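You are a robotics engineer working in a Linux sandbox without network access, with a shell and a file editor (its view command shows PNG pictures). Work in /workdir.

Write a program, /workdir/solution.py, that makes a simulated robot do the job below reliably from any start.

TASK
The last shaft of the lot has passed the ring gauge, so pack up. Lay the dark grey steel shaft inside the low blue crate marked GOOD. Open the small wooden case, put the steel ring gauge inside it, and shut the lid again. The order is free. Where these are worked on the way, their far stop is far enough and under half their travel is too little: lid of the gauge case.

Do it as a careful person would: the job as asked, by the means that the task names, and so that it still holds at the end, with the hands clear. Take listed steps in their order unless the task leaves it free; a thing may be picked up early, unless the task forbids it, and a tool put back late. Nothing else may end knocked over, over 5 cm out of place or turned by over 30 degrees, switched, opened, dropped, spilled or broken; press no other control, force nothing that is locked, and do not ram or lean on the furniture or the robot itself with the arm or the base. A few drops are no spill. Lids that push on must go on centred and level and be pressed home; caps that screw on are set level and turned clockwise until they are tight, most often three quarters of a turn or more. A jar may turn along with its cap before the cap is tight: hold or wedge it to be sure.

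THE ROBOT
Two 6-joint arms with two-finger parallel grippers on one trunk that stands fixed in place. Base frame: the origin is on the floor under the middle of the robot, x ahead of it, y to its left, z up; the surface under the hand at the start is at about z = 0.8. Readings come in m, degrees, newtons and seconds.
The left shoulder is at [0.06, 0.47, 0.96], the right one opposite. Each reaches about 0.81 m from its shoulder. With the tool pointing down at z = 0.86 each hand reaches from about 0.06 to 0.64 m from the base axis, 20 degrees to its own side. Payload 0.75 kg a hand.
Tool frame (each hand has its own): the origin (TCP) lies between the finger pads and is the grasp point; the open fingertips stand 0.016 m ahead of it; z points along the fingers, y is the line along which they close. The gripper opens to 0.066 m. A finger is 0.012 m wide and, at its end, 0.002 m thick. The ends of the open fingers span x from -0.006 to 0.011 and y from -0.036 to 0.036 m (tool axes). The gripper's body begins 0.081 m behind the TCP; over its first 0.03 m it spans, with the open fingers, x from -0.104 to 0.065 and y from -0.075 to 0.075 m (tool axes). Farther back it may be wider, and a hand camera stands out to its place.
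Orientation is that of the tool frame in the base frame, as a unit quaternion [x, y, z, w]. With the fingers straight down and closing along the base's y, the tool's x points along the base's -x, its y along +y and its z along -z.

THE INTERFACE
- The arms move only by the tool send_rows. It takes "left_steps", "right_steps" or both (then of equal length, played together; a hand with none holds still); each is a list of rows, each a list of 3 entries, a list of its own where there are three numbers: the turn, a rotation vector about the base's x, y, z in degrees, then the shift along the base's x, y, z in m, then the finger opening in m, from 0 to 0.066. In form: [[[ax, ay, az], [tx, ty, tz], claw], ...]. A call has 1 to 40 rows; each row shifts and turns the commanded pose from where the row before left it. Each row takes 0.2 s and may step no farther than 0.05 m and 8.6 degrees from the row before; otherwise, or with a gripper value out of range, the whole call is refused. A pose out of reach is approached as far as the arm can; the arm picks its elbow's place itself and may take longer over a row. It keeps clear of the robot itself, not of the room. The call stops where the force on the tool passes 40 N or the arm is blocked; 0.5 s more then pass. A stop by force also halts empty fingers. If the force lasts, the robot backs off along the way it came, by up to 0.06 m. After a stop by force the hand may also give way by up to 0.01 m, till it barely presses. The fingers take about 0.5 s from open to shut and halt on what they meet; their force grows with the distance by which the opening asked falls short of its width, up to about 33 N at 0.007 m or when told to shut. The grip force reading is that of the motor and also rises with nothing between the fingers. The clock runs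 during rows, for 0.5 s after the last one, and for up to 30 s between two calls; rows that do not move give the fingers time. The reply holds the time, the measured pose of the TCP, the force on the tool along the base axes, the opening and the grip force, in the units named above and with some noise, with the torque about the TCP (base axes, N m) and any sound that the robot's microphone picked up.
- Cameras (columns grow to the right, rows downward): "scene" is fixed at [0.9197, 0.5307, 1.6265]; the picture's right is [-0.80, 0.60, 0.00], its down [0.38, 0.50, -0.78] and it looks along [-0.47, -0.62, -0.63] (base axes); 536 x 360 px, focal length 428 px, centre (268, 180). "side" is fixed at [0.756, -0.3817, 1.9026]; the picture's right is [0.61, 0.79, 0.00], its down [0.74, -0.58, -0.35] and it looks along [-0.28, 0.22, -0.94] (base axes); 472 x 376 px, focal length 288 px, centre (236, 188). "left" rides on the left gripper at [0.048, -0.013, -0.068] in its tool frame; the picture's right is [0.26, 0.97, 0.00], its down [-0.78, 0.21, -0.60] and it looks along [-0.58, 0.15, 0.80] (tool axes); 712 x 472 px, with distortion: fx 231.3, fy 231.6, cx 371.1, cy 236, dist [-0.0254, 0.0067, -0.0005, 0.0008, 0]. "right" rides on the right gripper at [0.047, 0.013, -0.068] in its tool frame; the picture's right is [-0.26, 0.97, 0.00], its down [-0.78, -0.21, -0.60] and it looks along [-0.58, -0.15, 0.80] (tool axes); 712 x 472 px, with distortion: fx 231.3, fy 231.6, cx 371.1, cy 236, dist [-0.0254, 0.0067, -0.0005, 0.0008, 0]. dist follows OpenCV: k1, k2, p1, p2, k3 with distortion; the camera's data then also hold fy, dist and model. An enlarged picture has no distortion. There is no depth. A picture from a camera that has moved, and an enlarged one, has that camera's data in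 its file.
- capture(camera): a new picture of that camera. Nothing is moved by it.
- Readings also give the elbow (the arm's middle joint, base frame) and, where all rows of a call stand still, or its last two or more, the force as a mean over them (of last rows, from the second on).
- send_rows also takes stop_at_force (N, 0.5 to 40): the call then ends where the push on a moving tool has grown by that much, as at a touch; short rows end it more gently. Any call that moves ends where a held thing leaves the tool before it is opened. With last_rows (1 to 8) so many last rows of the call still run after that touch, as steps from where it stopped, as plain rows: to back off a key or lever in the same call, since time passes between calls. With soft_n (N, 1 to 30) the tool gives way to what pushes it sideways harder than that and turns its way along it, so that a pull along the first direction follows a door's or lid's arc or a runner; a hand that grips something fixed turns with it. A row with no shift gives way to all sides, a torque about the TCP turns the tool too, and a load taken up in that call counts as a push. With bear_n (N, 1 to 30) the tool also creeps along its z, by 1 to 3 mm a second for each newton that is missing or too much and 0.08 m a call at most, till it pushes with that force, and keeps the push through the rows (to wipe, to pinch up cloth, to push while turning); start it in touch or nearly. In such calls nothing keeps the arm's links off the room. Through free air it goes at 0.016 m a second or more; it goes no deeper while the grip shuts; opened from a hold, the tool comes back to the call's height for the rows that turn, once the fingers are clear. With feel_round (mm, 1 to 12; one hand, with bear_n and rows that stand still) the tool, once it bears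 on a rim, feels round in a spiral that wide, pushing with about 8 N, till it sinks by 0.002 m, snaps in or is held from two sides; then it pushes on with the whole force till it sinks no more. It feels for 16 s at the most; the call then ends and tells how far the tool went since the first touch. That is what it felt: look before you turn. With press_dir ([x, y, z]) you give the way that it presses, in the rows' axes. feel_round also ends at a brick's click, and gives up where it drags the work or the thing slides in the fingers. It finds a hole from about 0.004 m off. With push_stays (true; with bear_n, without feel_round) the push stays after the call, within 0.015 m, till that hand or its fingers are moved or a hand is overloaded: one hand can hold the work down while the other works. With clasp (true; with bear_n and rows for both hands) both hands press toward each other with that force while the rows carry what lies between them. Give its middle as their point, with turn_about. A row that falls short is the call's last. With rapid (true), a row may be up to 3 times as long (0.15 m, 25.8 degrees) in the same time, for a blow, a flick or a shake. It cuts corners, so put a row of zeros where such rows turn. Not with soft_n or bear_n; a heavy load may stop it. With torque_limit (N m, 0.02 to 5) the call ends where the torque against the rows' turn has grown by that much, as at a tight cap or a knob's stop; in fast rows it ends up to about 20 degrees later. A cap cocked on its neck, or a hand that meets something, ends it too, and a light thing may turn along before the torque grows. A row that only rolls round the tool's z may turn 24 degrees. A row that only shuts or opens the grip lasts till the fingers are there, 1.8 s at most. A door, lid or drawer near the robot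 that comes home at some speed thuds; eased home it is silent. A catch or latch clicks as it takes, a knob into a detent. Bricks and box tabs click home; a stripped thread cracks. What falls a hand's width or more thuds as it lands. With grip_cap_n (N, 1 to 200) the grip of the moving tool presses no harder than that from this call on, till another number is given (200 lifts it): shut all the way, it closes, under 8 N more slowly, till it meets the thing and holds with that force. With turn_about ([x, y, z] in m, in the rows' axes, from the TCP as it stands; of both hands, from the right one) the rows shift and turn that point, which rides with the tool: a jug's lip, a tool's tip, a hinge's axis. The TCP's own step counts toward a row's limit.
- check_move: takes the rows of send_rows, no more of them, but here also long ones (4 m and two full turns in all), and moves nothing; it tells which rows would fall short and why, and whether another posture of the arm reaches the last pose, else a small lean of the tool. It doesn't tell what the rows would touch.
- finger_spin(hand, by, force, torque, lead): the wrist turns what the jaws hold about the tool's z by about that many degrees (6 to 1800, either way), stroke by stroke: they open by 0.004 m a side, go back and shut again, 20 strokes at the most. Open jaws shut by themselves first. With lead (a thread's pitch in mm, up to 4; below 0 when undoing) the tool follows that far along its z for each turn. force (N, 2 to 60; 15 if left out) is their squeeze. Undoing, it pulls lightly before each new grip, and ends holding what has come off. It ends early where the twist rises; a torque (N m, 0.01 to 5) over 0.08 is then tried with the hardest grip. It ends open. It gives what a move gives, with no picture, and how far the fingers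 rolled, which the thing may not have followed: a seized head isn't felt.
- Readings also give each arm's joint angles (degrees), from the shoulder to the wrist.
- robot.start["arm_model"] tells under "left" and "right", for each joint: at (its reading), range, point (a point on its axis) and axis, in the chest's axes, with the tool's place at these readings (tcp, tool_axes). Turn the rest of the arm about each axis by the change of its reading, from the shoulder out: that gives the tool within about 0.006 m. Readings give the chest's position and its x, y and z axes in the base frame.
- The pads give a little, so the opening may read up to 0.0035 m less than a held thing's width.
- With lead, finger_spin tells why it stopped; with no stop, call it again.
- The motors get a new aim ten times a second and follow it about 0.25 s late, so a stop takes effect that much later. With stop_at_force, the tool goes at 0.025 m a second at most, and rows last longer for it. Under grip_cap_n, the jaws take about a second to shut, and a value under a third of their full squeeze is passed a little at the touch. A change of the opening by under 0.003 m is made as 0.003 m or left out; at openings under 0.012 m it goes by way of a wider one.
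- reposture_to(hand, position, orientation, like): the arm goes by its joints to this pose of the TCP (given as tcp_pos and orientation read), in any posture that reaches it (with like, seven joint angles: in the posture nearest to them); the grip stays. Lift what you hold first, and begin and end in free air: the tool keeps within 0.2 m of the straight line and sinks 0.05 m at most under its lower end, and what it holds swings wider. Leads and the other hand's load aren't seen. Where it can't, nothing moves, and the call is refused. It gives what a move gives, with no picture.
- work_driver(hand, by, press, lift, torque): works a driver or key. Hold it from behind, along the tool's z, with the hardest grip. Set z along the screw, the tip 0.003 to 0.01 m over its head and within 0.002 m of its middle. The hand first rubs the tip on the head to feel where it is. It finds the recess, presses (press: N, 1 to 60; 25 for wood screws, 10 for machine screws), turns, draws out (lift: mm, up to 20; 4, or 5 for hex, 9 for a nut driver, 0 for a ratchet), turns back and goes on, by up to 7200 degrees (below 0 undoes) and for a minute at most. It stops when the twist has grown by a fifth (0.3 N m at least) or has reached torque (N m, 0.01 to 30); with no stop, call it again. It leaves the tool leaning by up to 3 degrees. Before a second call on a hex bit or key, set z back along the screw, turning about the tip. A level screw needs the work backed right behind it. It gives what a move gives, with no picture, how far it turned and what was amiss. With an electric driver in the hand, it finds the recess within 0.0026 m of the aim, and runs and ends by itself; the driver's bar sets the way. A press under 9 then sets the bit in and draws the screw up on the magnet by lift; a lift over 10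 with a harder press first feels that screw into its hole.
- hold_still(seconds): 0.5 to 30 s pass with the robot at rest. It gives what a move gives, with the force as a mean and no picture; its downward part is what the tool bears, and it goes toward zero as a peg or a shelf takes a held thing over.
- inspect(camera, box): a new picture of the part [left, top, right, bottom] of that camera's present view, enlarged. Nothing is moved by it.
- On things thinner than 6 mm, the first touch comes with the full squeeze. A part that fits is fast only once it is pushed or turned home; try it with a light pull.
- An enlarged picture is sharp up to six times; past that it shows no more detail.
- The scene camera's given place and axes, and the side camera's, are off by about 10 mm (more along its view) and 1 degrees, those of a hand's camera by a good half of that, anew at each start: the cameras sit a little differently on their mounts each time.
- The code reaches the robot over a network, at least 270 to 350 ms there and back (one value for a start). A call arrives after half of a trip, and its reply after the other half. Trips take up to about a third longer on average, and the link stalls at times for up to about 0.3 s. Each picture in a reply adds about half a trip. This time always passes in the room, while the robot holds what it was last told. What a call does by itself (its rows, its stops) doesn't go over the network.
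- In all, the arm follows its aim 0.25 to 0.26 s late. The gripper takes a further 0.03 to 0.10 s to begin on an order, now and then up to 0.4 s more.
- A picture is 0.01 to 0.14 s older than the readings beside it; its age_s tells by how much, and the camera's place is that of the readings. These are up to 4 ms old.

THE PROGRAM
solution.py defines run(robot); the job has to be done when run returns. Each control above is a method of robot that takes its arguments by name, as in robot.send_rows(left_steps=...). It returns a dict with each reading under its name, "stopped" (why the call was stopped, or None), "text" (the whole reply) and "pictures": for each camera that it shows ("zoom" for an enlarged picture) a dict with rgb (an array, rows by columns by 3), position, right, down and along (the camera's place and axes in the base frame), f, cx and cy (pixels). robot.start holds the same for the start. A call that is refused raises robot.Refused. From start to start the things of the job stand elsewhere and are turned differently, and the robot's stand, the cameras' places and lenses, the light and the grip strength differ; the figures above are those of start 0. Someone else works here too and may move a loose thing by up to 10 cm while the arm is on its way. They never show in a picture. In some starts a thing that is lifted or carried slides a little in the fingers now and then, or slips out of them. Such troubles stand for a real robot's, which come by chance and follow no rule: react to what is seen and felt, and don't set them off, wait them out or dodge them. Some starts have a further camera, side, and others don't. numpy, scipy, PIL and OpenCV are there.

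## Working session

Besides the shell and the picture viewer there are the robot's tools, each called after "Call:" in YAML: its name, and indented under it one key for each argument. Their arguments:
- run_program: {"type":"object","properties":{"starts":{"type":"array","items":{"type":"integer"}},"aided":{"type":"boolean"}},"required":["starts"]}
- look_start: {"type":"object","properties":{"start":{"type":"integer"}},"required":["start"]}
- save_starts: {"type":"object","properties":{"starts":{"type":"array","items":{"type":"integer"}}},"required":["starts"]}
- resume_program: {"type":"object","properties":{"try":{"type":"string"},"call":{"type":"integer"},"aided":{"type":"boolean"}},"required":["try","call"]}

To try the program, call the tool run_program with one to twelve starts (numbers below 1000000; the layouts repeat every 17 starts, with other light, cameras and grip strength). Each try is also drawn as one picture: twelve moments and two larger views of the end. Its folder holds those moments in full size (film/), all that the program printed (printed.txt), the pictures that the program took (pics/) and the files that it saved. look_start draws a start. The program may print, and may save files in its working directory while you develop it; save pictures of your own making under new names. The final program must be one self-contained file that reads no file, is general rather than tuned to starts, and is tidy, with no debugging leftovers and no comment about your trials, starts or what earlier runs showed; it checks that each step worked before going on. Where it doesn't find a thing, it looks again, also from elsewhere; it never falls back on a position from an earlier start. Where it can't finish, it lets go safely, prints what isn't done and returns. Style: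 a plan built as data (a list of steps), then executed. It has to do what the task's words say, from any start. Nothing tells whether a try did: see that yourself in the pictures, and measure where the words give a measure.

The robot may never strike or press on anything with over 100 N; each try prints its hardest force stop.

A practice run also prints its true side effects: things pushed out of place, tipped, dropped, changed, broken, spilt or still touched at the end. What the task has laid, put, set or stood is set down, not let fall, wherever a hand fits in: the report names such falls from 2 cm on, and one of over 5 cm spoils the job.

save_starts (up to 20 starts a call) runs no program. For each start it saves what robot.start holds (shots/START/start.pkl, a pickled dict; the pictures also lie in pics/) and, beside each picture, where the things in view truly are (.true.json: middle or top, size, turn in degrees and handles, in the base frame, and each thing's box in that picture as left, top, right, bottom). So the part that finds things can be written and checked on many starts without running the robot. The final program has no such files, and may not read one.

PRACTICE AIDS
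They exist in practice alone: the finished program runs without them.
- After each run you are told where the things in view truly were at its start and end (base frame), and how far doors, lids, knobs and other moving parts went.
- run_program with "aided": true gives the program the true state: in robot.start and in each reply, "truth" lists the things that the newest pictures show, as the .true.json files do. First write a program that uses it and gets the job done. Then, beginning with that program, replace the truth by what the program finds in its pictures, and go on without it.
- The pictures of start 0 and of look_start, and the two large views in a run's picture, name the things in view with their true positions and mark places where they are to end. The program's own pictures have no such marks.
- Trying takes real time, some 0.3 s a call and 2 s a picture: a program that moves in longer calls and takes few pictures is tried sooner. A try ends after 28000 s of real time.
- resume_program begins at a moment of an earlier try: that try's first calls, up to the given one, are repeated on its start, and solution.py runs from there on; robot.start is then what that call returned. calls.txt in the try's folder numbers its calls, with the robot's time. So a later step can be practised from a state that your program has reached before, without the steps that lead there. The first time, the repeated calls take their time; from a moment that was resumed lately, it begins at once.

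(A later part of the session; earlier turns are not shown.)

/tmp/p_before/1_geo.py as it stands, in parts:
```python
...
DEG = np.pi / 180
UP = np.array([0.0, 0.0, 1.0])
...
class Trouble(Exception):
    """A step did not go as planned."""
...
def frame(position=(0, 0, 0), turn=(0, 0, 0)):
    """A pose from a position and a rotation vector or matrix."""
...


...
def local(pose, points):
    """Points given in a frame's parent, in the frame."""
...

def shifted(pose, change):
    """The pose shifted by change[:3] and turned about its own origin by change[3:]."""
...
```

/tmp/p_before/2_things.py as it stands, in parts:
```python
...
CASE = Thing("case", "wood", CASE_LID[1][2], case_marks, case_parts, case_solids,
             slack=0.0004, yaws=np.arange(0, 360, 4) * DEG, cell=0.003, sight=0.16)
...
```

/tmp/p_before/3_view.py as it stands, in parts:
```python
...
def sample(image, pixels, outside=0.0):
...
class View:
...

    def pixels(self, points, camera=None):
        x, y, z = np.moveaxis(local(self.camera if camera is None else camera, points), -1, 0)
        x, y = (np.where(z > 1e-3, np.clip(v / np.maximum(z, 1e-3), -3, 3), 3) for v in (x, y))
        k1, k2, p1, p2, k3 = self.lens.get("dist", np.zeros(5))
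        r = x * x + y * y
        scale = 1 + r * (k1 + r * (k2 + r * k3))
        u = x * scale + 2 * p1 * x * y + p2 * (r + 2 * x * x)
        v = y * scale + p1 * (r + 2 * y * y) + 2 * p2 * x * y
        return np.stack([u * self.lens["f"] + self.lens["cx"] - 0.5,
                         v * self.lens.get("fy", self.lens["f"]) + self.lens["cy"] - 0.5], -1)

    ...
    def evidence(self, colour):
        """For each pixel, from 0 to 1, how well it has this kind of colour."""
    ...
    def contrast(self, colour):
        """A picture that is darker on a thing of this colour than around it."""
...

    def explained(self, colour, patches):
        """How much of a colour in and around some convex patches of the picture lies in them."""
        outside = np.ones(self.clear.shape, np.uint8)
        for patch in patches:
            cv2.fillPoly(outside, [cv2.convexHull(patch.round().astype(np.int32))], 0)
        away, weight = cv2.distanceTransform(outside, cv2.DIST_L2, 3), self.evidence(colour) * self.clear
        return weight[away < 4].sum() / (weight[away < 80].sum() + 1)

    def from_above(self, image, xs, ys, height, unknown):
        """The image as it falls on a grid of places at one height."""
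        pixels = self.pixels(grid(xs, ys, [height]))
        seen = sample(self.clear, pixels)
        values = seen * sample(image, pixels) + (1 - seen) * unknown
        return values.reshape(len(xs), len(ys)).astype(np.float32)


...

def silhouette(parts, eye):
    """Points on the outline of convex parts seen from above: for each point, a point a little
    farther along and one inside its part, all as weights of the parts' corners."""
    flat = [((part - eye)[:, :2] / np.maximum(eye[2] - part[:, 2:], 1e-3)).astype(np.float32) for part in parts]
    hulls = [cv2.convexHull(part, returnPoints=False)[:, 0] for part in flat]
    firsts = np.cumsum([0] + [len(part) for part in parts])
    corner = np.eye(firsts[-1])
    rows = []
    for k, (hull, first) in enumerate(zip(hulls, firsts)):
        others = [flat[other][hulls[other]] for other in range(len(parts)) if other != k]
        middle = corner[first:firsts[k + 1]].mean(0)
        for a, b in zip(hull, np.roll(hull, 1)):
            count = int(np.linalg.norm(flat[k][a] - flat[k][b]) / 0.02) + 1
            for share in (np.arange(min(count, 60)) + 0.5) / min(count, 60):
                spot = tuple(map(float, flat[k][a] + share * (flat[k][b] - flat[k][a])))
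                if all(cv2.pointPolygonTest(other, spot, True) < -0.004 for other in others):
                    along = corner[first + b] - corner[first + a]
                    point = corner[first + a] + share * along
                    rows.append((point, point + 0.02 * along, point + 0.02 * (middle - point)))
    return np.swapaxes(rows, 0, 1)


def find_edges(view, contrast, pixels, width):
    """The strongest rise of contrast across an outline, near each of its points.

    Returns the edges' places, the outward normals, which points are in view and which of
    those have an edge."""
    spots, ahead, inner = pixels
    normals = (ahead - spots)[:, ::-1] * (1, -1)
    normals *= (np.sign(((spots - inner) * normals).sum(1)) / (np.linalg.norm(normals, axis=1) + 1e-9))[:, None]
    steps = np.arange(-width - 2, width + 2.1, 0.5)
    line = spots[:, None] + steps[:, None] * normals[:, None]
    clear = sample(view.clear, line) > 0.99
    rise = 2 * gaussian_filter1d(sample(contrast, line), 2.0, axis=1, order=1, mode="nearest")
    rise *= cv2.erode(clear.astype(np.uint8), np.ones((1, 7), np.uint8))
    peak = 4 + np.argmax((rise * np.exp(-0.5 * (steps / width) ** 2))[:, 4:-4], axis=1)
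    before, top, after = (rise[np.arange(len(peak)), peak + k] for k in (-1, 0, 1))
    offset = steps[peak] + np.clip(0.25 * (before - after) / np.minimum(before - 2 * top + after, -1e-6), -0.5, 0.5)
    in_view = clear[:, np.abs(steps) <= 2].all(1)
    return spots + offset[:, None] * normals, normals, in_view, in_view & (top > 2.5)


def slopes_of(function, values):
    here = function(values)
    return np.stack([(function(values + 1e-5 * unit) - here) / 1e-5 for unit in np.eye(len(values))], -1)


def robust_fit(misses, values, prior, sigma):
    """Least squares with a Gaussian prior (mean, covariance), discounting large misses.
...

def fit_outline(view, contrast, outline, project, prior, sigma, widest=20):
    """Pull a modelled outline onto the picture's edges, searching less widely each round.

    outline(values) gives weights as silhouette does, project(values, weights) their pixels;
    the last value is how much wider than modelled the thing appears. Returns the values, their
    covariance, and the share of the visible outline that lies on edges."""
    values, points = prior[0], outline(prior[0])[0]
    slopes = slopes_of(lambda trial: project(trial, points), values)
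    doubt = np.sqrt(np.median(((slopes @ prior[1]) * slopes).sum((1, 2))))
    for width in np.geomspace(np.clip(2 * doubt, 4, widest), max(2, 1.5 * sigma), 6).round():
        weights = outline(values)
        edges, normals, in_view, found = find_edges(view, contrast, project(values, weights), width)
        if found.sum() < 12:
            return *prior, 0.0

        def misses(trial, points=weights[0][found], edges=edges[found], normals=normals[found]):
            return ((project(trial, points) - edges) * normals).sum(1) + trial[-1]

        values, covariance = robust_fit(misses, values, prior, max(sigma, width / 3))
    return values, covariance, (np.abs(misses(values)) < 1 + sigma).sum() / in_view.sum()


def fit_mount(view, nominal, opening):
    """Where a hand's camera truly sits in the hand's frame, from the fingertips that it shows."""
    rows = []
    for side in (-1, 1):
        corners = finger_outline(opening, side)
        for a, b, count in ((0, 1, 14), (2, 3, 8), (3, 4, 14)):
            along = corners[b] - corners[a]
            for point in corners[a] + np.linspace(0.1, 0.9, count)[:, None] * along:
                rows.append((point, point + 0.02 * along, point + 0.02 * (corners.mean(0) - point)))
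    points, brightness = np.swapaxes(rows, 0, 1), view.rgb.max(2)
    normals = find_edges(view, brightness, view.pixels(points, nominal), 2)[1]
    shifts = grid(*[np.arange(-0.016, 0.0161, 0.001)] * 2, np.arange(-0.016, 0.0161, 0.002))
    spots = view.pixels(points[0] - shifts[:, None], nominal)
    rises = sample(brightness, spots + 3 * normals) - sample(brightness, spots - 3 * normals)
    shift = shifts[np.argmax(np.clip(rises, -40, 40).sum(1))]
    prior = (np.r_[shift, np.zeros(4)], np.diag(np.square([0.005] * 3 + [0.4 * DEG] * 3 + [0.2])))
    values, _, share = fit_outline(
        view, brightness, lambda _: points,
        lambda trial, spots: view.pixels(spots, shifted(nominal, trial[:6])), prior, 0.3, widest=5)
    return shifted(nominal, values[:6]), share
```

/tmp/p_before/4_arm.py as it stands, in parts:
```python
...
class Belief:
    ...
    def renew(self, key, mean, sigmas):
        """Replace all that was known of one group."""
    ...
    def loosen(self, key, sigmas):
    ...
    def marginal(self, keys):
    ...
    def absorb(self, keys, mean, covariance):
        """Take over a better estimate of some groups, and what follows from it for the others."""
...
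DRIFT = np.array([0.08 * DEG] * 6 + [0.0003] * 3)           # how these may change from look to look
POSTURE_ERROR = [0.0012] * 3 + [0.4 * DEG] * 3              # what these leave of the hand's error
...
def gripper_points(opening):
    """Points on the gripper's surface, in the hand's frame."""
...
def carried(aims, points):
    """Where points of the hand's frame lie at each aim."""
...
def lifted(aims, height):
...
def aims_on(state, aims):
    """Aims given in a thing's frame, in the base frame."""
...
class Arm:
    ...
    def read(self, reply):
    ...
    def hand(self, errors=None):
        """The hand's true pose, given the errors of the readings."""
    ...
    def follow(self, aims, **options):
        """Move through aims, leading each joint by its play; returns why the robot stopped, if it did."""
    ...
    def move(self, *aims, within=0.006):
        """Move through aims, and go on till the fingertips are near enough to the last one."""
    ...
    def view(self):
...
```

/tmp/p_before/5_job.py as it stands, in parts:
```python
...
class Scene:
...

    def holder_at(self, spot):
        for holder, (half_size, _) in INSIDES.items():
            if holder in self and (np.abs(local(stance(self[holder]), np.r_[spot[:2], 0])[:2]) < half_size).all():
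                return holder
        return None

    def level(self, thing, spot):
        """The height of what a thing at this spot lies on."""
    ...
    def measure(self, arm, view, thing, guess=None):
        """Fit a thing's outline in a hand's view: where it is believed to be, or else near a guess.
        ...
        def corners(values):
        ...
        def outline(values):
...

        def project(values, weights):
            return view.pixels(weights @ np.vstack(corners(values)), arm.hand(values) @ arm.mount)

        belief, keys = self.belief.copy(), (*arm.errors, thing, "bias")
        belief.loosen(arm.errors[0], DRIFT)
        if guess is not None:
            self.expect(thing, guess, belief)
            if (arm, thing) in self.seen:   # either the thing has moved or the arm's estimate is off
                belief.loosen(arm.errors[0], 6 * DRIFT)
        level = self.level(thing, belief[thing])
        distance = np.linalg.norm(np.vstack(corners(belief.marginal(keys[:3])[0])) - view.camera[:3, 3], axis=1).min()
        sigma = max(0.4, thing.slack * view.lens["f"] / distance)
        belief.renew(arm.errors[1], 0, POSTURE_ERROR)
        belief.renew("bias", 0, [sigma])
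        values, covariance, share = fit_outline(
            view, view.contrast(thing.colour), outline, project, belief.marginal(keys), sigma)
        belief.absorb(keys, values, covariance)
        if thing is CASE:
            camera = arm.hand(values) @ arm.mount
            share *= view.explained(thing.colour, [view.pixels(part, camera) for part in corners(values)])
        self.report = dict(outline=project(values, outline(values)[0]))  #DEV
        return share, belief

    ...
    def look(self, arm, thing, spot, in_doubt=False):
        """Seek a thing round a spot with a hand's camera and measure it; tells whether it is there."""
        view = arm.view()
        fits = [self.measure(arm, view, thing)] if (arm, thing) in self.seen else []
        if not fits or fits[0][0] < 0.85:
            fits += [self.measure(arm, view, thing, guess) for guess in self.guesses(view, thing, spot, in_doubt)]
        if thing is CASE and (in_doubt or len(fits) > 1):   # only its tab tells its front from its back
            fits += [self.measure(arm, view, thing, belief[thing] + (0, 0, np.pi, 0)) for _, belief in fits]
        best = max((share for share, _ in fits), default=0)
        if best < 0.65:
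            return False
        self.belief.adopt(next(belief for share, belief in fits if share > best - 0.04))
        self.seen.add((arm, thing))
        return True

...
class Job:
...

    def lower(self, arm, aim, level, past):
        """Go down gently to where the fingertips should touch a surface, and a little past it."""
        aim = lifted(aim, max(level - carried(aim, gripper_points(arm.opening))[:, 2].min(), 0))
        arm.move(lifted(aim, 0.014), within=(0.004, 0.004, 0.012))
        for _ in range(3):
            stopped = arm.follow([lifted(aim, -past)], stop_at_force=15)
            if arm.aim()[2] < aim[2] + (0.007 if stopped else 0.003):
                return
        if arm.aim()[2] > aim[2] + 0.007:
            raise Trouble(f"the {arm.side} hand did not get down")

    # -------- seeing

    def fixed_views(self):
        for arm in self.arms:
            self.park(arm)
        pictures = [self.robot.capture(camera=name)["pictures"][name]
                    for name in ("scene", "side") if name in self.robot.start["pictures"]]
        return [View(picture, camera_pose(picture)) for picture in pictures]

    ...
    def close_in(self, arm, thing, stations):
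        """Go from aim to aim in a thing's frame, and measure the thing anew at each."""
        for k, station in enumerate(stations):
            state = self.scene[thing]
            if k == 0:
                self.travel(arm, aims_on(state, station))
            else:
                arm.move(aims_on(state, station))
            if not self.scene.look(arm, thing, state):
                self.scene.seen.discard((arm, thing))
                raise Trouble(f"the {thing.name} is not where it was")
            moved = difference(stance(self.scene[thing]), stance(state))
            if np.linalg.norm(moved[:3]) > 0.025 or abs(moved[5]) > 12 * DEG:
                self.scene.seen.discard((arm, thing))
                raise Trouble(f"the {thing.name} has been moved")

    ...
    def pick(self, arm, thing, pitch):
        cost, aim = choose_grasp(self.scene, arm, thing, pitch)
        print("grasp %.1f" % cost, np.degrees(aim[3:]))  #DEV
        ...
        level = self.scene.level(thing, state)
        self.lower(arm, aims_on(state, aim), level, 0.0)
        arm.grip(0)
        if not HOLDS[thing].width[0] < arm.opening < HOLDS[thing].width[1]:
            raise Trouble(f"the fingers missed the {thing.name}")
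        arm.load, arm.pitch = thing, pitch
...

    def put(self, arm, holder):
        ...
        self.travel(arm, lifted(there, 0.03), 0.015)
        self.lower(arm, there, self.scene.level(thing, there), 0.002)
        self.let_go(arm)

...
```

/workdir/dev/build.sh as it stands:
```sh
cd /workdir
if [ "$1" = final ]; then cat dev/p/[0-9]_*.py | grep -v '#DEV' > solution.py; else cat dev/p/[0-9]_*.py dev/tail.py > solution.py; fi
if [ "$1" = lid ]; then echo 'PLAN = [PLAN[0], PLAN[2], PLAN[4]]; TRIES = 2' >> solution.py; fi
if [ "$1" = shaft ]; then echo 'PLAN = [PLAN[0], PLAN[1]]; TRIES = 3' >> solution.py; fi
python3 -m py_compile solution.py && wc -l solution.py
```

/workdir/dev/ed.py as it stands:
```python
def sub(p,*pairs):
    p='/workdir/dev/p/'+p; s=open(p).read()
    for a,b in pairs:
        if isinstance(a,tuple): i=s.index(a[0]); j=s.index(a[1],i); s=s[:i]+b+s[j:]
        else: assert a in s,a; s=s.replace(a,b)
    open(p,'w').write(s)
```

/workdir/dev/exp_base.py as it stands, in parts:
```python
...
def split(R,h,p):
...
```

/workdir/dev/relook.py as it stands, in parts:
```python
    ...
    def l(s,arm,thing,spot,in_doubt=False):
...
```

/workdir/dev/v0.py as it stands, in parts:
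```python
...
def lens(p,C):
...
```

```bash
cd /workdir; export OMP_NUM_THREADS=1 OPENBLAS_NUM_THREADS=1
cat > /tmp/e.py <<'EOF'
exec(open('/workdir/dev/ed.py').read())
sub('3_view.py', (("def silhouette(","def slopes_of("),'''def silhouette(parts, eye):
    """Points spread evenly over the outline of convex parts seen from above. For each point it
    gives itself, one a little farther along and one inside its part, as weights of the corners."""
    def flat(rays):
        return (rays[..., :2] / np.maximum(-rays[..., 2:], 1e-3)).astype(np.float32)

    rays, firsts = np.vstack(parts) - eye, np.cumsum([0] + [len(part) for part in parts])
    hulls = [first + cv2.convexHull(flat(part - eye), returnPoints=False)[:, 0] for first, part in zip(firsts, parts)]
    corner, lengths, rows = np.eye(len(rays)), np.linalg.norm(rays, axis=1), []
    for hull, first, last in zip(hulls, firsts, firsts[1:]):
        others = [flat(rays[other]) for other in hulls if other is not hull]
        for a, b in zip(hull, np.roll(hull, 1)):
            angle = np.arccos(min(rays[a] @ rays[b] / (lengths[a] * lengths[b]), 1 - 1e-9))
            count = int(angle / 0.018) + 1
            sines = np.sin(angle * (np.arange(count) + 0.5) / count)
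            for share in lengths[a] * sines / (lengths[a] * sines + lengths[b] * sines[::-1]):
                along = corner[b] - corner[a]
                point = corner[a] + share * along
                spot = flat(point @ rays).tolist()
                if all(cv2.pointPolygonTest(other, spot, True) < -0.004 for other in others):
                    rows.append((point, point + 0.02 * along, point + 0.02 * (corner[first:last].mean(0) - point)))
    return np.swapaxes(rows, 0, 1)


def find_edges(view, contrast, pixels, widths):
    """The strongest rise of contrast across an outline, within some width of each of its points.

    Returns the edges' places, the outward normals, which points are in view and which of
    those have an edge."""
    spots, ahead, inner = pixels
    normals = (ahead - spots)[:, ::-1] * (1, -1)
    normals *= (np.sign(((spots - inner) * normals).sum(1)) / (np.linalg.norm(normals, axis=1) + 1e-9))[:, None]
    steps = np.arange(-np.ceil(widths.max()) - 2, np.ceil(widths.max()) + 2.1, 0.5)
    line = spots[:, None] + steps[:, None] * normals[:, None]
    clear = sample(view.clear, line) > 0.99
    rise = 2 * gaussian_filter1d(sample(contrast, line), 2.0, axis=1, order=1, mode="nearest")
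    rise *= cv2.erode(clear.astype(np.uint8), np.ones((1, 7), np.uint8))
    away = np.abs(steps) / widths[:, None]
    peak = np.argmax(np.where(away <= 1, rise * np.exp(-0.5 * away ** 2), -np.inf), axis=1)
    before, top, after = (rise[np.arange(len(peak)), peak + k] for k in (-1, 0, 1))
    offset = steps[peak] + np.clip(0.25 * (before - after) / np.minimum(before - 2 * top + after, -1e-6), -0.5, 0.5)
    in_view = clear[:, np.abs(steps) <= 2].all(1)
    return spots + offset[:, None] * normals, normals, in_view, in_view & (top > 2.5)


'''),
(("def fit_outline(","def fit_mount("),'''def fit_outline(view, contrast, outline, locate, prior, slack, widest=30):
    """Pull a modelled outline onto the picture's edges, searching less widely each round.

    outline(values) gives weights as silhouette does, locate(values, weights) their points in the
    camera's frame; the last value is how much wider than modelled the thing appears. Returns the
    values, their covariance, and the share of the visible outline that lies on edges."""
    values, points = prior[0], outline(prior[0])[0]
    slopes = slopes_of(lambda trial: locate(trial, points), values)[:, :2]
    doubt = np.sqrt(np.median(((slopes @ prior[1]) * slopes).sum((1, 2))))
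    for progress in np.linspace(0, 1, 6):
        weights = outline(values)
        points = locate(values, weights)
        scales = view.lens["f"] / np.linalg.norm(points[0], axis=1)
        sigmas = np.maximum(slack * scales, 0.4)
        widths = np.clip(2 * doubt * scales, 4, widest) ** (1 - progress) * np.maximum(1.5 * sigmas, 2) ** progress
        edges, normals, in_view, found = find_edges(view, contrast, view.project(points), widths)
        if found.sum() < 12:
            return *prior, 0.0

        def misses(trial, spots=weights[0][found], edges=edges[found], normals=normals[found], sigmas=sigmas[found]):
            return ((view.project(locate(trial, spots)) - edges) * normals).sum(1) + trial[-1] * sigmas

        values, covariance = robust_fit(misses, values, prior, np.maximum(sigmas, widths / 3)[found])
    return values, covariance, (np.abs(misses(values)) < 1 + sigmas[found]).sum() / in_view.sum()


'''),
('''    def pixels(self, points, camera=None):
        x, y, z = np.moveaxis(local(self.camera if camera is None else camera, points), -1, 0)
''','''    def pixels(self, points, camera=None):
        return self.project(local(self.camera if camera is None else camera, points))

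    def project(self, points):
        """The pixels of points given in the camera's frame."""
        x, y, z = np.moveaxis(points, -1, 0)
'''),
('view.pixels(points, nominal), 2)[1]','view.pixels(points, nominal), np.full(len(rows), 2.0))[1]'),
('[0.4 * DEG] * 3 + [0.2])','[0.4 * DEG] * 3 + [0.5])'),
('lambda trial, spots: view.pixels(spots, shifted(nominal, trial[:6])), prior, 0.3, widest=5)','lambda trial, spots: local(shifted(nominal, trial[:6]), spots), prior, 0.0, widest=5)'),
)
sub('5_job.py',('''        def project(values, weights):
            return view.pixels(weights @ np.vstack(corners(values)), arm.hand(values) @ arm.mount)
''','''        def locate(values, weights):
            return local(arm.hand(values) @ arm.mount, weights @ np.vstack(corners(values)))
'''),
(('        distance = np.linalg.norm(np.vstack(corners(belief','        belief.absorb(keys'),'''        belief.renew(arm.errors[1], 0, POSTURE_ERROR)
        belief.renew("bias", 0, [1.0])
        values, covariance, share = fit_outline(
            view, view.contrast(thing.colour), outline, locate, belief.marginal(keys), thing.slack)
'''),
('outline=project(values, outline(values)[0])','outline=view.project(locate(values, outline(values)[0]))'))
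EOF
python3 /tmp/e.py; bash dev/build.sh
R="runs/018_start81 runs/017_start13 runs/018_start47 runs/015_start1"; R2="runs/015_start6 runs/015_start8 runs/015_start14"
python3 dev/relook.py $R > /tmp/n1.txt 2>&1 & python3 dev/relook.py $R2 > /tmp/n2.txt 2>&1; wait; cat /tmp/n1.txt /tmp/n2.txt > /tmp/new.txt
cat > dev/cmp.py <<'EOF'
import sys,re
a=[l.rstrip() for l in open(sys.argv[1])]; b=[l.rstrip() for l in open(sys.argv[2])]
def sh(l): return re.sub(r'\s+',' ',re.sub(r'truelid|lid|off','',l)).replace('[ ','[')
for x,y in zip(a,b):
    if x.startswith('=='): print(x); continue
    print(sh(x)[:70].ljust(62),'|',' '.join(sh(y).split()[3:])[:70])
EOF
python3 dev/cmp.py /tmp/base.txt /tmp/new.txt | head -75
```

```text
1312 solution.py
lay the shaft in the crate: the fingers missed the shaft       | 
lay the shaft in the crate: the fingers missed the shaft       | ok f.99 f.99 [4.4 -2.8] -1.0
lay the shaft in the crate: the shaft has been moved           | ok f.91 f.93 [-4.6 2.4] -0.2
Not done: lay the shaft in the crate                           | ok s.96 [-2.2 1.1] 0.6
== 018_start81
#5 r crate ok f1 f1 [2.6 -1.9] -1.3                            | ok s.92 [-2.1 1.4] 0.7
#6 r shaft ok f.89 f.90 [-10.3 5.1] -0.8                       | ok s.98 [-2.1 1.4] 0.7
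#7 r shaft ok s.75 f.76 f.76 [-3.3 11.7] 1.5                   | ok s1 [-2.1 1.5] 0.7
#8 r shaft ok s.78 f.81 f.64 [-3.2 11.9] 1.7                   | ok s.93 [-2. 1.4] 0.7
#9 r shaft ok s.89 [-2.5 12.5] 1.7                             | ok s1 [-1.9 1.4] 0.7
#10 r shaft ok s.72 f.75 f.76 [-0.8 14.1] 2.4                  | ok f.92 f.92 [-1.4 2.2] 0.7
#11 r shaft ok s.76 f.81 f.57 [7.2 13.7] 3.9                   | 
#12 r shaft ok s.86 [13. 14.3] 3.1                             | ok f.99 f.99 [7.3 -11.3] -1.6
#13 r shaft ok s.73 f.76 f1 [-50.4 8.2] 3.2                    | ok f.93 f.93 [7.2 -4. ] -1.0
#14 r shaft ok f.77 f.91 [0.8 19.6] 2.7                        | ok s.99 [6.5 -5.6] -0.1
lay the shaft in the crate: the shaft has been moved           | ok f.94 f.94 [6.8 -6.2] -0.2
== 017_start13
#5 r crate ok f1 f1 [6.2 -10. ] -1.9                           | ok s.96 [6.8 -5. ] -0.0
#6 r shaft ok f.93 f.93 [4.9 -3. ] -1.4                        | ok s.92 [5.8 -11.7] -0.5
#7 r shaft ok s.75 f.80 f.99 [-21.4 -3.3] 0.2                  | ok s1 [4.7 -9.1] -0.5
#8 r shaft ok f.85 f.94 [6.5 -4.6] -1.3                        | 
#9 r shaft ok s1 [3.8 -5.1] -0.5                               | ok f.99 f.99 [5.2 -8.8] -1.9
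#10 r shaft ok s.99 [3.3 -5.2] -0.5                            | ok f.89 f.93 [-9.1 -0.1] -0.9
#11 r crate ok s.99 [1.6 -11.2] -0.7                           | ok s.97 [-6.4 -0.7] -0.3
#12 r shaft ok s1 [3. -8.6] -0.6                               | ok s.94 [-6.1 -0.2] -0.1
== 018_start47
#5 r crate ok f1 f1 [1.9 -8.4] -2.1                            | ok s1 [6. -1.3] -0.3
#6 r shaft ok f.92 f.93 [-11.1 -0.1] -1.3                      | 
#7 r shaft ok s.99 [-7.1 -2.7] -0.7                            | ok f1 f1 [1.7 1.7] 0.4
#8 r shaft ok s.99 [-7.1 -2.5] -0.6                            | ok f1 f1 [2.4 0.1] 1.2
#9 r crate ok s1 [-2.2 -4.4] -0.6                              | ok s1 [1.6 -3. ] 1.0
#10 r shaft ok s1 [4.1 -1.4] -0.2                              | ok s1 [1.6 -3.6] 1.0
== 015_start1
#5 r crate ok f.65 f1 [1. 4.6] 0.9                             | ok s1 [-1.8 -2.9] 0.7
#6 r shaft ok f1 f1 [2.3 -0.2] 1.9                             | ok f.99 f.99 f.49 f.81 f.81 f.46 0.0 [-1.2 -4.8] -2.8 -0.0
#7 r shaft ok s1 [-0. -3.5] 1.9                                | ok s1 0.0 [-0.8 -0.4] -1.8 -0.0
#8 r shaft ok s1 [-0.1 -4.3] 1.9                               | ok s1 0.0 [-0.8 -0.4] -1.8 -0.0
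#9 r crate ok s.96 [-6.1 -4.5] 0.4                             | ok s.86 f.31 98.0 [-2.8 1. ] -0.9 98.2
#10 r shaft ok s1 [-2.5 -1. ] 0.9                              | ok f1 f1 [-0.4 0.3]
#11 l case ok f.99 f.99 f.63 f.82 f.82 f.39 0.0 [-1.2 -4.8] -2.8 -0.0 | ok f.87 f.85
#12 l case ok s1 0.0 [-0.8 -0.5] -1.8 -0.0                     | ok s1 [-0.8 -0.4]
#13 l case ok s1 0.0 [-0.8 -0.5] -1.8 -0.0                     | ok s.98 [-1. -0.5]
#14 l case ok s.90 f.28 97.7 [-4.8 1.8] -0.9 98.2              | ok s.97 97.8 [-2.6 0.8] -0.2 98.2
#15 l ring ok f1 f1 [-1.4 1.4]                                 | ok s1 [-2.1 1.2]
#16 l dial ok f.82 f.83                                        | ok s.93 f.31 97.6 [-2.8 0.1] -0.1 98.3
#17 l ring ok s1 [-1.5 0.7]                                    | ok s.99 97.4 [-3.3 0. ] -0.1 98.3
#18 l ring ok s1 [-1.8 0.5]                                    | ok s.98 97.4 [-3.4 -0.2] -0.0 98.3
#19 l case ok s.99 97.6 [-3.9 1.2] -0.4 98.2                   | ok s1 f.82 -0.0 [-2.4 -1.4] 0.2 -0.0
#20 l ring ok s1 [-2.9 1.7]                                    | 
#21 l case ok s.99 f.27 97.3 [-4.6 0.6] -0.2 98.3              | ok f1 f1 [12.2 0.1] -2.1
#22 l case ok s1 97.2 [-5. 0.4] -0.2 98.3                      | ok f.98 f.98 [8.7 0.9] -1.6
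#23 l case ok s1 97.2 [-4.9 0.3] -0.2 98.3                     | ok s1 [6.7 3.4] -1.7
#24 l case ok s1 f.82 -0.0 [-3.6 -0.9] 0.1 -0.0                | ok s1 [6.9 3.5] -1.7
== 015_start6
#5 r crate ok f1 f1 [10.5 -2.1] -2.0                           | ok s1 [14.4 9.8] -0.9
#6 r shaft ok f.98 f.99 [9.4 -1. ] -1.4                        | ok f.82 f.82 f.27 f1 f1 f.52 0.0 [-9.9 -8.6] 2.2 -0.0
#7 r shaft ok s1 [6.3 2.8] -1.8                                | ok s1 0.0 [-12.9 -8.2] 0.8 -0.0
#8 r shaft ok s1 [6.6 2.9] -1.7                                | ok s.95 0.0 [-13.7 -8. ] 0.8 -0.0
#9 r crate ok s.99 [11.1 4.2] -1.4                             | ok s.62 f.43 f.52 f1 f.49 f.48 f.53 f.87 -0.0 [-12.5 -5.8] 0.3 -0.0
#10 r shaft ok s1 [13.1 10.1] -1.3                             | ok s.99 0.0 [-12.2 -6.1] 0.2 -0.0
#11 l case ok f.83 f.83 f.20 f1 f1 f.51 0.0 [-9.7 -8.8] 2.2 -0.0 | ok s.99 0.0 [-12.3 -6.1] 0.3 -0.0
#12 l case ok s.92 0.0 [-13. -7.9] 0.8 -0.0                    | ok s.97 f.31 104.9 [-17.2 -2.2] 0.2 105.0
#13 l case ok s.95 0.0 [-13.7 -7.9] 0.8 -0.0                   | ok f.00 f1 [10. 6.8]
#14 l case ok s.47 f.49 f.51 f1 f.35 f.36 f.42 f.89 -0.0 [-12.4 -5.8]  | ok f1 f1 [-8.2 -2.3]
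#15 l case ok s.89 -0.0 [-12.3 -6.1] 0.3 -0.0                  | ok f.93 f.93
#16 l case ok s.99 0.0 [-12.4 -6.1] 0.3 -0.0                   | ok s1 [-10.4 -2.6]
#17 l case ok s.98 f.27 104.3 [-18. -1.3] 0.2 105.0            | ok s1 [-10.4 -2.2]
#18 r ring ok f.00 f1 [8.5 6.1]                                | ok s.91 105.1 [-12.4 -1. ] 0.6 105.0
#19 l ring ok f.00 f1 [-15.4 -4.9]                             | ok s1 [-10.8 -2.1]
#20 l dial ok f.92 f.93                                        | ok s1 f.48 105.0 [-12.9 0.1] 0.5 105.0
#21 l ring ok s1 [-15.6 -4.6]                                  | ok s.99 104.9 [-13. 0.2] 0.4 105.0
#22 l ring ok s1 [-15.5 -4.4]                                  | ok s1 104.9 [-13. 0.2] 0.4 105.0
#23 l case ok s.74 f.79 f.10 f.60 f.58 f.04 102.5 [-12.9 -3.7] 0.5 105 | ok s1 f.82 0.0 [-12.2 -1. ] 0.3 -0.0
#24 l ring ok s1 [-11.9 -4.9]                                  | 
#25 l case ok s.99 f.39 104.5 [-13.6 -3. ] -0.2 105.0          | ok f1 f1 [2.1 -10.9] -1.7Exception ignored on flushing sys.stdout:
BrokenPipeError: [Errno 32] Broken pipe
```

```bash
cd /workdir; sed -i 's/^a=.*/a,b=([l.rstrip() for l in open(f) if l[0] in "#="] for f in sys.argv[1:3])/' dev/cmp.py; python3 dev/cmp.py /tmp/base.txt /tmp/new.txt | tail -48 | cut -c1-125
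```

```text
#26 l case ok s1 104.5 [-14.2 -2.9] -0.3 105.0                 | ok s.99 104.9 [-13. 0.2] 0.4 105.0
#27 l case ok s1 104.6 [-14.2 -2.9] -0.3 105.0                 | ok s1 104.9 [-13. 0.2] 0.4 105.0
#28 l case ok s1 f.82 0.0 [-13. -4.] -0.2 -0.0                 | ok s1 f.82 0.0 [-12.2 -1. ] 0.3 -0.0
== 015_start8
#5 r crate ok f1 f1 [1.9 -9.7] -1.9                            | ok f1 f1 [2.1 -10.9] -1.7
#6 r shaft ok f.00 f.99 [0.3 0.5] -1.7                         | ok f.99 f.99 [3.7 -2.5] -1.6
#7 r shaft ok s1 [0.3 -0.6] -1.8                               | ok s1 [3. -2.] -1.9
#8 r shaft ok s1 [0.3 -0.6] -1.9                               | ok s.99 [3. -1.8] -1.9
#9 r crate ok s1 [-0. -10.5] -1.8                              | ok s1 [1.6 -13.6] -1.5
#10 r shaft ok s.99 [-0.3 -9.1] -1.8                           | ok s.99 [1.2 -11.9] -1.6
#11 l case ok f.49 f.85 f.43 f1 f1 f.55 0.0 [3.3 2.2] -3.6 -0.0 | ok f.85 f.85 f.49 f1 f1 f.61 0.0 [3.8 4.8] -3.4 -0.0
#12 l case ok s1 0.0 [3.1 -4.4] -2.2 -0.0                      | ok s1 0.0 [4.1 -2.9] -1.8 -0.0
#13 l case ok s1 0.0 [3.7 -4.5] -1.9 -0.0                      | ok s1 0.0 [4.8 -3. ] -1.5 -0.0
#14 l case ok s1 f.27 103.7 [1.3 2. ] -2.1 105.0               | ok s1 f.37 104.0 [2.3 2.7] -1.7 105.0
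#15 r ring ok f1 f1 [2.3 -4.6]                                 | ok f1 f1 [4.9 -5.9]
#16 l ring ok f1 f1 [-1.2 -2. ]                                | ok f1 f1 [0.7 -1. ]
#17 l dial ok f.92 f.92                                        | ok f.92 f.92
#18 l ring ok s1 [-4.3 -3.3]                                   | ok s1 [-2.8 -2.5]
#19 l ring ok s1 [-4.5 -3.4]                                   | ok s1 [-3. -2.6]
#20 l case ok s.87 103.6 [-2.8 -0.3] -1.9 105.0                | ok s.78 f.90 f.10 f.56 f.53 f.00 94.5 [0.2 -1.7] -1.4 105.0
#21 l ring ok s1 [-1.8 -0.4]                                   | ok s1 [0.6 -0.8]
#22 l case ok s.92 f.21 103.8 [-2.6 0.8] -1.9 105.0            | ok s.32 f.91 f.91 f.42 f.38 f.37 f.37 f.47 103.2 [1.5 4. ] -
#23 l case ok s.94 103.9 [-2.5 0.9] -1.9 105.0                 | ok s.92 103.1 [1.9 4.6] -1.6 105.0
#24 l case ok s1 103.9 [-2.4 0.8] -1.9 105.0                   | ok s1 103.2 [1.7 3.8] -1.5 105.0
#25 l case ok s1 f.81 -0.0 [-1.9 -0. ] -1.1 -0.0               | ok s1 f.82 -0.0 [1.4 2.7] -0.9 -0.0
== 015_start14
#5 r crate ok f1 f1 [-2.9 1.9] 1.2                             | ok f1 f1 [-2.7 1.1] 1.2
#6 r shaft ok f1 f1 [-3.6 1.9] 0.5                             | ok f1 f1 [-3.1 1.4] 0.5
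#7 r shaft ok s1 [-2.8 -2.4] -0.0                              | ok s1 [-2.9 -1.8] -0.3
#8 r shaft ok s1 [-2.6 -2.1] -0.2                              | ok s1 [-2.8 -1.6] -0.5
#9 r crate ok s.97 [-3.1 -7.5] 0.1                             | ok s.99 [-1.9 -7. ] 0.1
#10 r shaft ok s1 [-2.8 -4.8] 0.1                              | ok s1 [-2. -4.4] 0.0
#11 l case ok f.23 f1 f.44 f.11 f.80 f.57 -0.0 [-3.2 -2.1] -1.1 -0.0 | ok f.20 f1 f.51 f.30 f.79 f.55 -0.0 [-3.1 -2.2] -1.1 -
#12 l case ok s.92 0.0 [-4.2 -1.6] -1.0 -0.0                   | ok s.90 0.0 [-4.3 -1.9] -0.9 -0.0
#13 l case ok s1 0.0 [-4.1 -2.6] -0.4 -0.0                     | ok s1 0.0 [-3.8 -3.2] -0.0 -0.0
#14 l case ok s1 f.42 108.1 [-4.4 -0.2] 0.5 105.0              | ok s.99 f.42 108.1 [-4.6 -0.6] 0.9 105.0
#15 r ring ok f1 f1 [-2.7 -3.8]                                | ok f1 f1 [-2.2 -3. ]
#16 r ring ok s1 [-2.1 -3.5]                                   | ok s1 [-1.9 -3.1]
#17 r ring ok s.94 [-1.2 -3.2]                                 | ok s.90 [-1.3 -3.1]
#18 l ring ok f1 f1 [-3.5 -2.5]                                | ok f1 f1 [-3.6 -3.1]
#19 l ring ok s1 [-5.5 -0.4]                                   | ok s1 [-5.7 -0.7]
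#20 l ring ok s1 [-6.2 -0.5]                                   | ok s1 [-6.6 -0.8]
#21 l case ok s.97 107.1 [-4.8 0.2] 0.7 105.0                  | ok s.93 107.4 [-4.9 -0.1] 1.0 105.0
#22 l ring ok s1 [-4.2 -1.2]                                   | ok s1 [-3.3 -1.5]
#23 l case ok s.98 f.43 107.5 [-5.8 0.2] 0.8 105.0             | ok s.97 f.44 107.7 [-6. 0.] 1.2 105.0
#24 l case ok s.88 106.8 [-5.4 -0.1] 0.7 105.0                 | ok s.84 f.86 f.09 f.90 f.28 f.22 107.3 [-5.6 -1.5] -178.7 10
#25 l case ok s.86 106.4 [-5.4 -0.1] 0.7 105.0                 | ok s.24 f.24 f.11 f.85 f.85 f.07 105.0 [-4.1 -0.9] 1.1 105.0
#26 l case ok s1 f.77 0.0 [-6.6 -0.4] 0.9 -0.0                 | ok s1 f.76 0.0 [-6.3 -1.1] 0.9 -0.0
```

```bash
cd /workdir; python3 dev/mont.py dev/a.png 2 0.5 /tmp/rl/015_start8/ov/20_1_case.jpg /tmp/rl/015_start8/ov/20_2_case.jpg /tmp/rl/015_start14/ov/24_1_case.jpg /tmp/rl/015_start14/ov/24_4_case.jpg
```

```text
(no output)
```

View /workdir/dev/a.png

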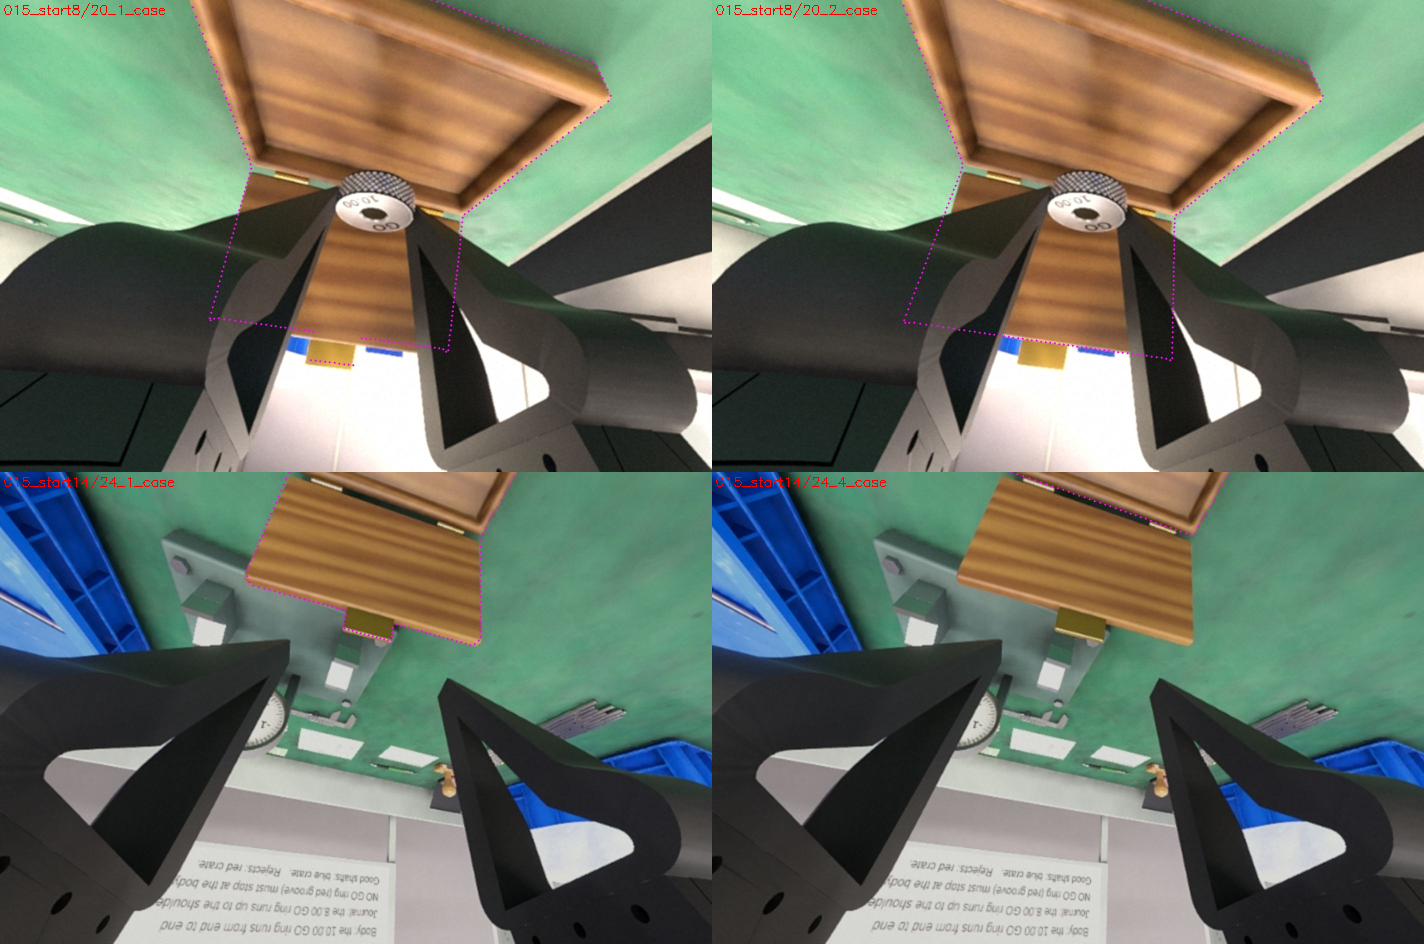

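```bash
cd /workdir; export OMP_NUM_THREADS=1 OPENBLAS_NUM_THREADS=1
cat > /tmp/e.py <<'EOF'
exec(open('/workdir/dev/ed.py').read())
sub('3_view.py', (("def silhouette(","    for hull, first, last"),'''def flattened(rays):
    """A projection that shows all of some rays: it looks along the axis of a narrow cone round them."""
    units, axis = rays / np.linalg.norm(rays, axis=1)[:, None], -UP
    for step in range(2, 30):
        axis = axis + (units[np.argmin(units @ axis)] - axis) / step
    axes = np.linalg.svd(axis[None])[2]
    return lambda rays: (rays @ axes[1:].T / np.maximum(np.abs(rays @ axes[:1].T), 1e-3)).astype(np.float32)


def silhouette(parts, eye):
    """Points spread evenly over the outline of convex parts, as seen from an eye. For each point it
    gives itself, one a little farther along and one inside its part, as weights of the corners."""
    rays, firsts = np.vstack(parts) - eye, np.cumsum([0] + [len(part) for part in parts])
    flat, corner, lengths, rows = flattened(rays), np.eye(len(rays)), np.linalg.norm(rays, axis=1), []
    hulls = [first + cv2.convexHull(flat(part - eye), returnPoints=False)[:, 0] for first, part in zip(firsts, parts)]
'''),
(('    def explained(','    def from_above('),'''    def patch(self, corners):
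        """The pixels that span a convex part, whose corners are given in the camera's frame."""
        points = np.linspace(corners[:, None], corners[None], 8).reshape(-1, 3)
        return self.project(points[points[:, 2] > 0.01])

    def explained(self, colour, parts):
        """How much of a colour in and around some convex parts, given in the camera's frame, lies in them."""
        outside = np.ones(self.clear.shape, np.uint8)
        for patch in filter(len, map(self.patch, parts)):
            cv2.fillPoly(outside, [cv2.convexHull(patch.round().astype(np.int32))], 0)
        away, weight = cv2.distanceTransform(outside, cv2.DIST_L2, 3), self.evidence(colour) * self.clear
        return weight[away < 4].sum() / (weight[away < 80].sum() + 1)

'''))
sub('5_job.py',('''            camera = arm.hand(values) @ arm.mount
            share *= view.explained(thing.colour, [view.pixels(part, camera) for part in corners(values)])''',
'''            share *= view.explained(thing.colour, [local(arm.hand(values) @ arm.mount, part) for part in corners(values)])'''),
('''        if thing is CASE and (in_doubt or len(fits) > 1):   # only its tab tells its front from its back
            fits += [self.measure(arm, view, thing, belief[thing] + (0, 0, np.pi, 0)) for _, belief in fits]
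''','''        if thing is CASE and in_doubt:      # when it is shut, only its tab tells its front from its back
            fits += [self.measure(arm, view, thing, belief[thing] + (0, 0, np.pi, 0))
                     for share, belief in fits if share > 0.5 and belief[thing][3] < 10 * DEG]
'''),
(('    def lower(','    # -------- seeing'),'''    def lower(self, arm, aim, level):
        """Go down gently till the hand or its load touches the surface at this level."""
        aim = lifted(aim, max(level - carried(aim, gripper_points(arm.opening))[:, 2].min(), 0))
        arm.move(lifted(aim, 0.014), within=(0.004, 0.004, 0.012))
        for depth in (0.004, 0.008, 0.012):
            stopped = arm.follow([lifted(aim, -depth)], stop_at_force=15)
            height = arm.aim()[2] - aim[2]
            if height < 0.007 and (stopped or height > 0.0025 - depth):
                return
        if height > 0.007:
            raise Trouble(f"the {arm.side} hand did not get down")

'''),
('aims_on(state, aim), level, 0.0)','aims_on(state, aim), level)'),
('self.scene.level(thing, there), 0.002)','self.scene.level(thing, there))'),
('''            raise Trouble(f"the fingers missed the {thing.name}")''','''            self.scene.doubt(arm, thing)
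            raise Trouble(f"the fingers missed the {thing.name}")'''),
('''                self.scene.seen.discard((arm, thing))
                raise Trouble(f"the {thing.name} is not''','''                self.scene.doubt(arm, thing)
                raise Trouble(f"the {thing.name} is not'''),
('''                self.scene.seen.discard((arm, thing))
                raise Trouble(f"the {thing.name} has''','''                raise Trouble(f"the {thing.name} has'''),
('''    def holder_at(''','''    def doubt(self, arm, thing):
        """Take neither a thing's place nor the estimate of this arm on trust any more."""
        self.seen.discard((arm, thing))
        self.belief.loosen(arm.errors[0], 6 * DRIFT)

    def holder_at('''))
EOF
python3 /tmp/e.py; bash dev/build.sh
R="runs/018_start81 runs/017_start13 runs/018_start47 runs/015_start1"; R2="runs/015_start6 runs/015_start8 runs/015_start14"
python3 dev/relook.py $R > /tmp/n1.txt 2>&1 & python3 dev/relook.py $R2 > /tmp/n2.txt 2>&1; wait; cat /tmp/n1.txt /tmp/n2.txt > /tmp/new2.txt;  python3 dev/cmp.py /tmp/new.txt /tmp/new2.txt | grep -vE "\| ok (s1|s.9[4-9]) [^f]" | cut -c1-125
```

```text
1329 solution.py
== 018_start81
#5 r crate ok f.99 f.99 [4.4 -2.8] -1.0                        | ok f.99 f.99 [4.4 -2.8] -1.0
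#6 r shaft ok f.91 f.93 [-4.6 2.4] -0.2                        | ok f.91 f.93 [-4.6 2.4] -0.2
#9 r shaft ok s.92 [-2.1 1.4] 0.7                              | ok s.92 [-2.1 1.4] 0.7
#12 r shaft ok s.93 [-2. 1.4] 0.7                              | ok s.93 [-2.1 1.4] 0.7
#14 r shaft ok f.92 f.92 [-1.4 2.2] 0.7                        | ok f.92 f.92 [-1.5 2.2] 0.7
== 017_start13
#5 r crate ok f.99 f.99 [7.3 -11.3] -1.6                       | ok f.99 f.99 [7.3 -11.3] -1.6
#6 r shaft ok f.93 f.93 [7.2 -4. ] -1.0                        | ok f.93 f.93 [7.2 -4. ] -1.0
#8 r shaft ok f.94 f.94 [6.8 -6.2] -0.2                        | ok f.94 f.94 [6.8 -6.2] -0.2
#11 r crate ok s.92 [5.8 -11.7] -0.5                           | ok s.92 [5.8 -11.7] -0.5
== 018_start47
#5 r crate ok f.99 f.99 [5.2 -8.8] -1.9                        | ok f.99 f.99 [5.2 -8.8] -1.9
#6 r shaft ok f.89 f.93 [-9.1 -0.1] -0.9                       | ok f.89 f.93 [-9.1 -0.1] -0.9
== 015_start1
#5 r crate ok f1 f1 [1.7 1.7] 0.4                              | ok f1 f1 [1.7 1.7] 0.4
#6 r shaft ok f1 f1 [2.4 0.1] 1.2                              | ok f1 f1 [2.4 0.1] 1.2
#9 r crate ok s.93 [-3.6 -7.2] 0.2                             | ok s.93 [-3.6 -7.2] 0.2
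#11 l case ok f.99 f.99 f.49 f.81 f.81 f.46 0.0 [-1.2 -4.8] -2.8 -0.0 | ok f.99 f.99 f.49 f.81 f.81 0.0 [-1.2 -4.8] -2.8 -0.0
#14 l case ok s.86 f.31 98.0 [-2.8 1. ] -0.9 98.2              | ok s.86 98.0 [-2.8 1. ] -0.9 98.2
#15 l ring ok f1 f1 [-0.4 0.3]                                 | ok f1 f1 [-0.4 0.3]
#16 l dial ok f.87 f.85                                        | ok f.87 f.85
#21 l case ok s.93 f.31 97.6 [-2.8 0.1] -0.1 98.3              | ok s.93 97.6 [-2.8 0.1] -0.1 98.3
#24 l case ok s1 f.82 -0.0 [-2.4 -1.4] 0.2 -0.0                | ok s1 f.82 -0.0 [-2.4 -1.4] 0.2 -0.0
== 015_start6
#5 r crate ok f1 f1 [12.2 0.1] -2.1                            | ok f1 f1 [12.2 0.1] -2.1
#6 r shaft ok f.98 f.98 [8.7 0.9] -1.6                         | ok f.98 f.98 [8.7 0.9] -1.6
#11 l case ok f.82 f.82 f.27 f1 f1 f.52 0.0 [-9.9 -8.6] 2.2 -0.0 | ok f.82 f.82 f.27 f1 f1 0.0 [-9.9 -8.6] 2.2 -0.0
#14 l case ok s.62 f.43 f.52 f1 f.49 f.48 f.53 f.87 -0.0 [-12.5 -5.8]  | ok s.62 f.43 f.52 f1 f.87 -0.0 [-12.4 -5.8] 0.3 -0.0
#18 r ring ok f.00 f1 [10. 6.8]                                | ok f.00 f1 [10. 6.8]
#19 l ring ok f1 f1 [-8.2 -2.3]                                | ok f1 f1 [-8.2 -2.3]
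#20 l dial ok f.93 f.93                                        | ok f.93 f.93
#28 l case ok s1 f.82 0.0 [-12.2 -1. ] 0.3 -0.0                | ok s1 f.82 0.0 [-12.1 -1. ] 0.3 -0.0
== 015_start8
#5 r crate ok f1 f1 [2.1 -10.9] -1.7                           | ok f1 f1 [2.1 -10.9] -1.7
#6 r shaft ok f.99 f.99 [3.7 -2.5] -1.6                        | ok f.99 f.99 [3.7 -2.5] -1.6
#11 l case ok f.85 f.85 f.49 f1 f1 f.61 0.0 [3.8 4.8] -3.4 -0.0 | ok f.85 f.85 f.49 f1 f1 0.0 [3.8 4.8] -3.4 -0.0
#15 r ring ok f1 f1 [4.9 -5.9]                                 | ok f1 f1 [4.9 -5.9]
#16 l ring ok f1 f1 [0.7 -1. ]                                 | ok f1 f1 [0.7 -1. ]
#17 l dial ok f.92 f.92                                        | ok f.92 f.92
#20 l case ok s.78 f.90 f.10 f.56 f.53 f.00 94.5 [0.2 -1.7] -1.4 105.0 | ok s.91 104.0 [-0.5 -1.1] -0.9 105.0
#22 l case ok s.32 f.91 f.91 f.42 f.38 f.37 f.37 f.47 103.2 [1.5 4. ]  | ok s.91 104.1 [-0.6 -0.1] -0.8 105.0
#23 l case ok s.92 103.1 [1.9 4.6] -1.6 105.0                  | ok s.92 104.1 [-0.5 0.2] -0.9 105.0
#25 l case ok s1 f.82 -0.0 [1.4 2.7] -0.9 -0.0                 | ok s1 f.82 0.0 [-1.2 -0.1] -0.1 -0.0
== 015_start14
#5 r crate ok f1 f1 [-2.7 1.1] 1.2                             | ok f1 f1 [-2.7 1.1] 1.2
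#6 r shaft ok f1 f1 [-3.1 1.4] 0.5                             | ok f1 f1 [-3.1 1.3] 0.5
#11 l case ok f.20 f1 f.51 f.30 f.79 f.55 -0.0 [-3.1 -2.2] -1.1 -0.0 | ok f.21 f1 f.51 f.79 -0.0 [-3.1 -2.2] -1.1 -0.0
#12 l case ok s.90 0.0 [-4.3 -1.9] -0.9 -0.0                   | ok s.93 0.0 [-4.3 -1.9] -0.9 -0.0
#15 r ring ok f1 f1 [-2.2 -3. ]                                | ok f1 f1 [-2.2 -3. ]
#17 r ring ok s.90 [-1.3 -3.1]                                 | ok s.90 [-1.2 -3.1]
#18 l ring ok f1 f1 [-3.6 -3.1]                                | ok f1 f1 [-3.6 -3.1]
#24 l case ok s.84 f.86 f.09 f.90 f.28 f.22 107.3 [-5.6 -1.5] -178.7 1 | ok s.85 107.3 [-5.6 -0.1] 0.8 105.0
#25 l case ok s.24 f.24 f.11 f.85 f.85 f.07 105.0 [-4.1 -0.9] 1.1 105. | ok s.85 106.8 [-5.6 -0. ] 0.8 105.0
#26 l case ok s1 f.76 0.0 [-6.3 -1.1] 0.9 -0.0                 | ok s1 f.78 0.0 [-6.4 -0.3] 1.0 -0.0
```

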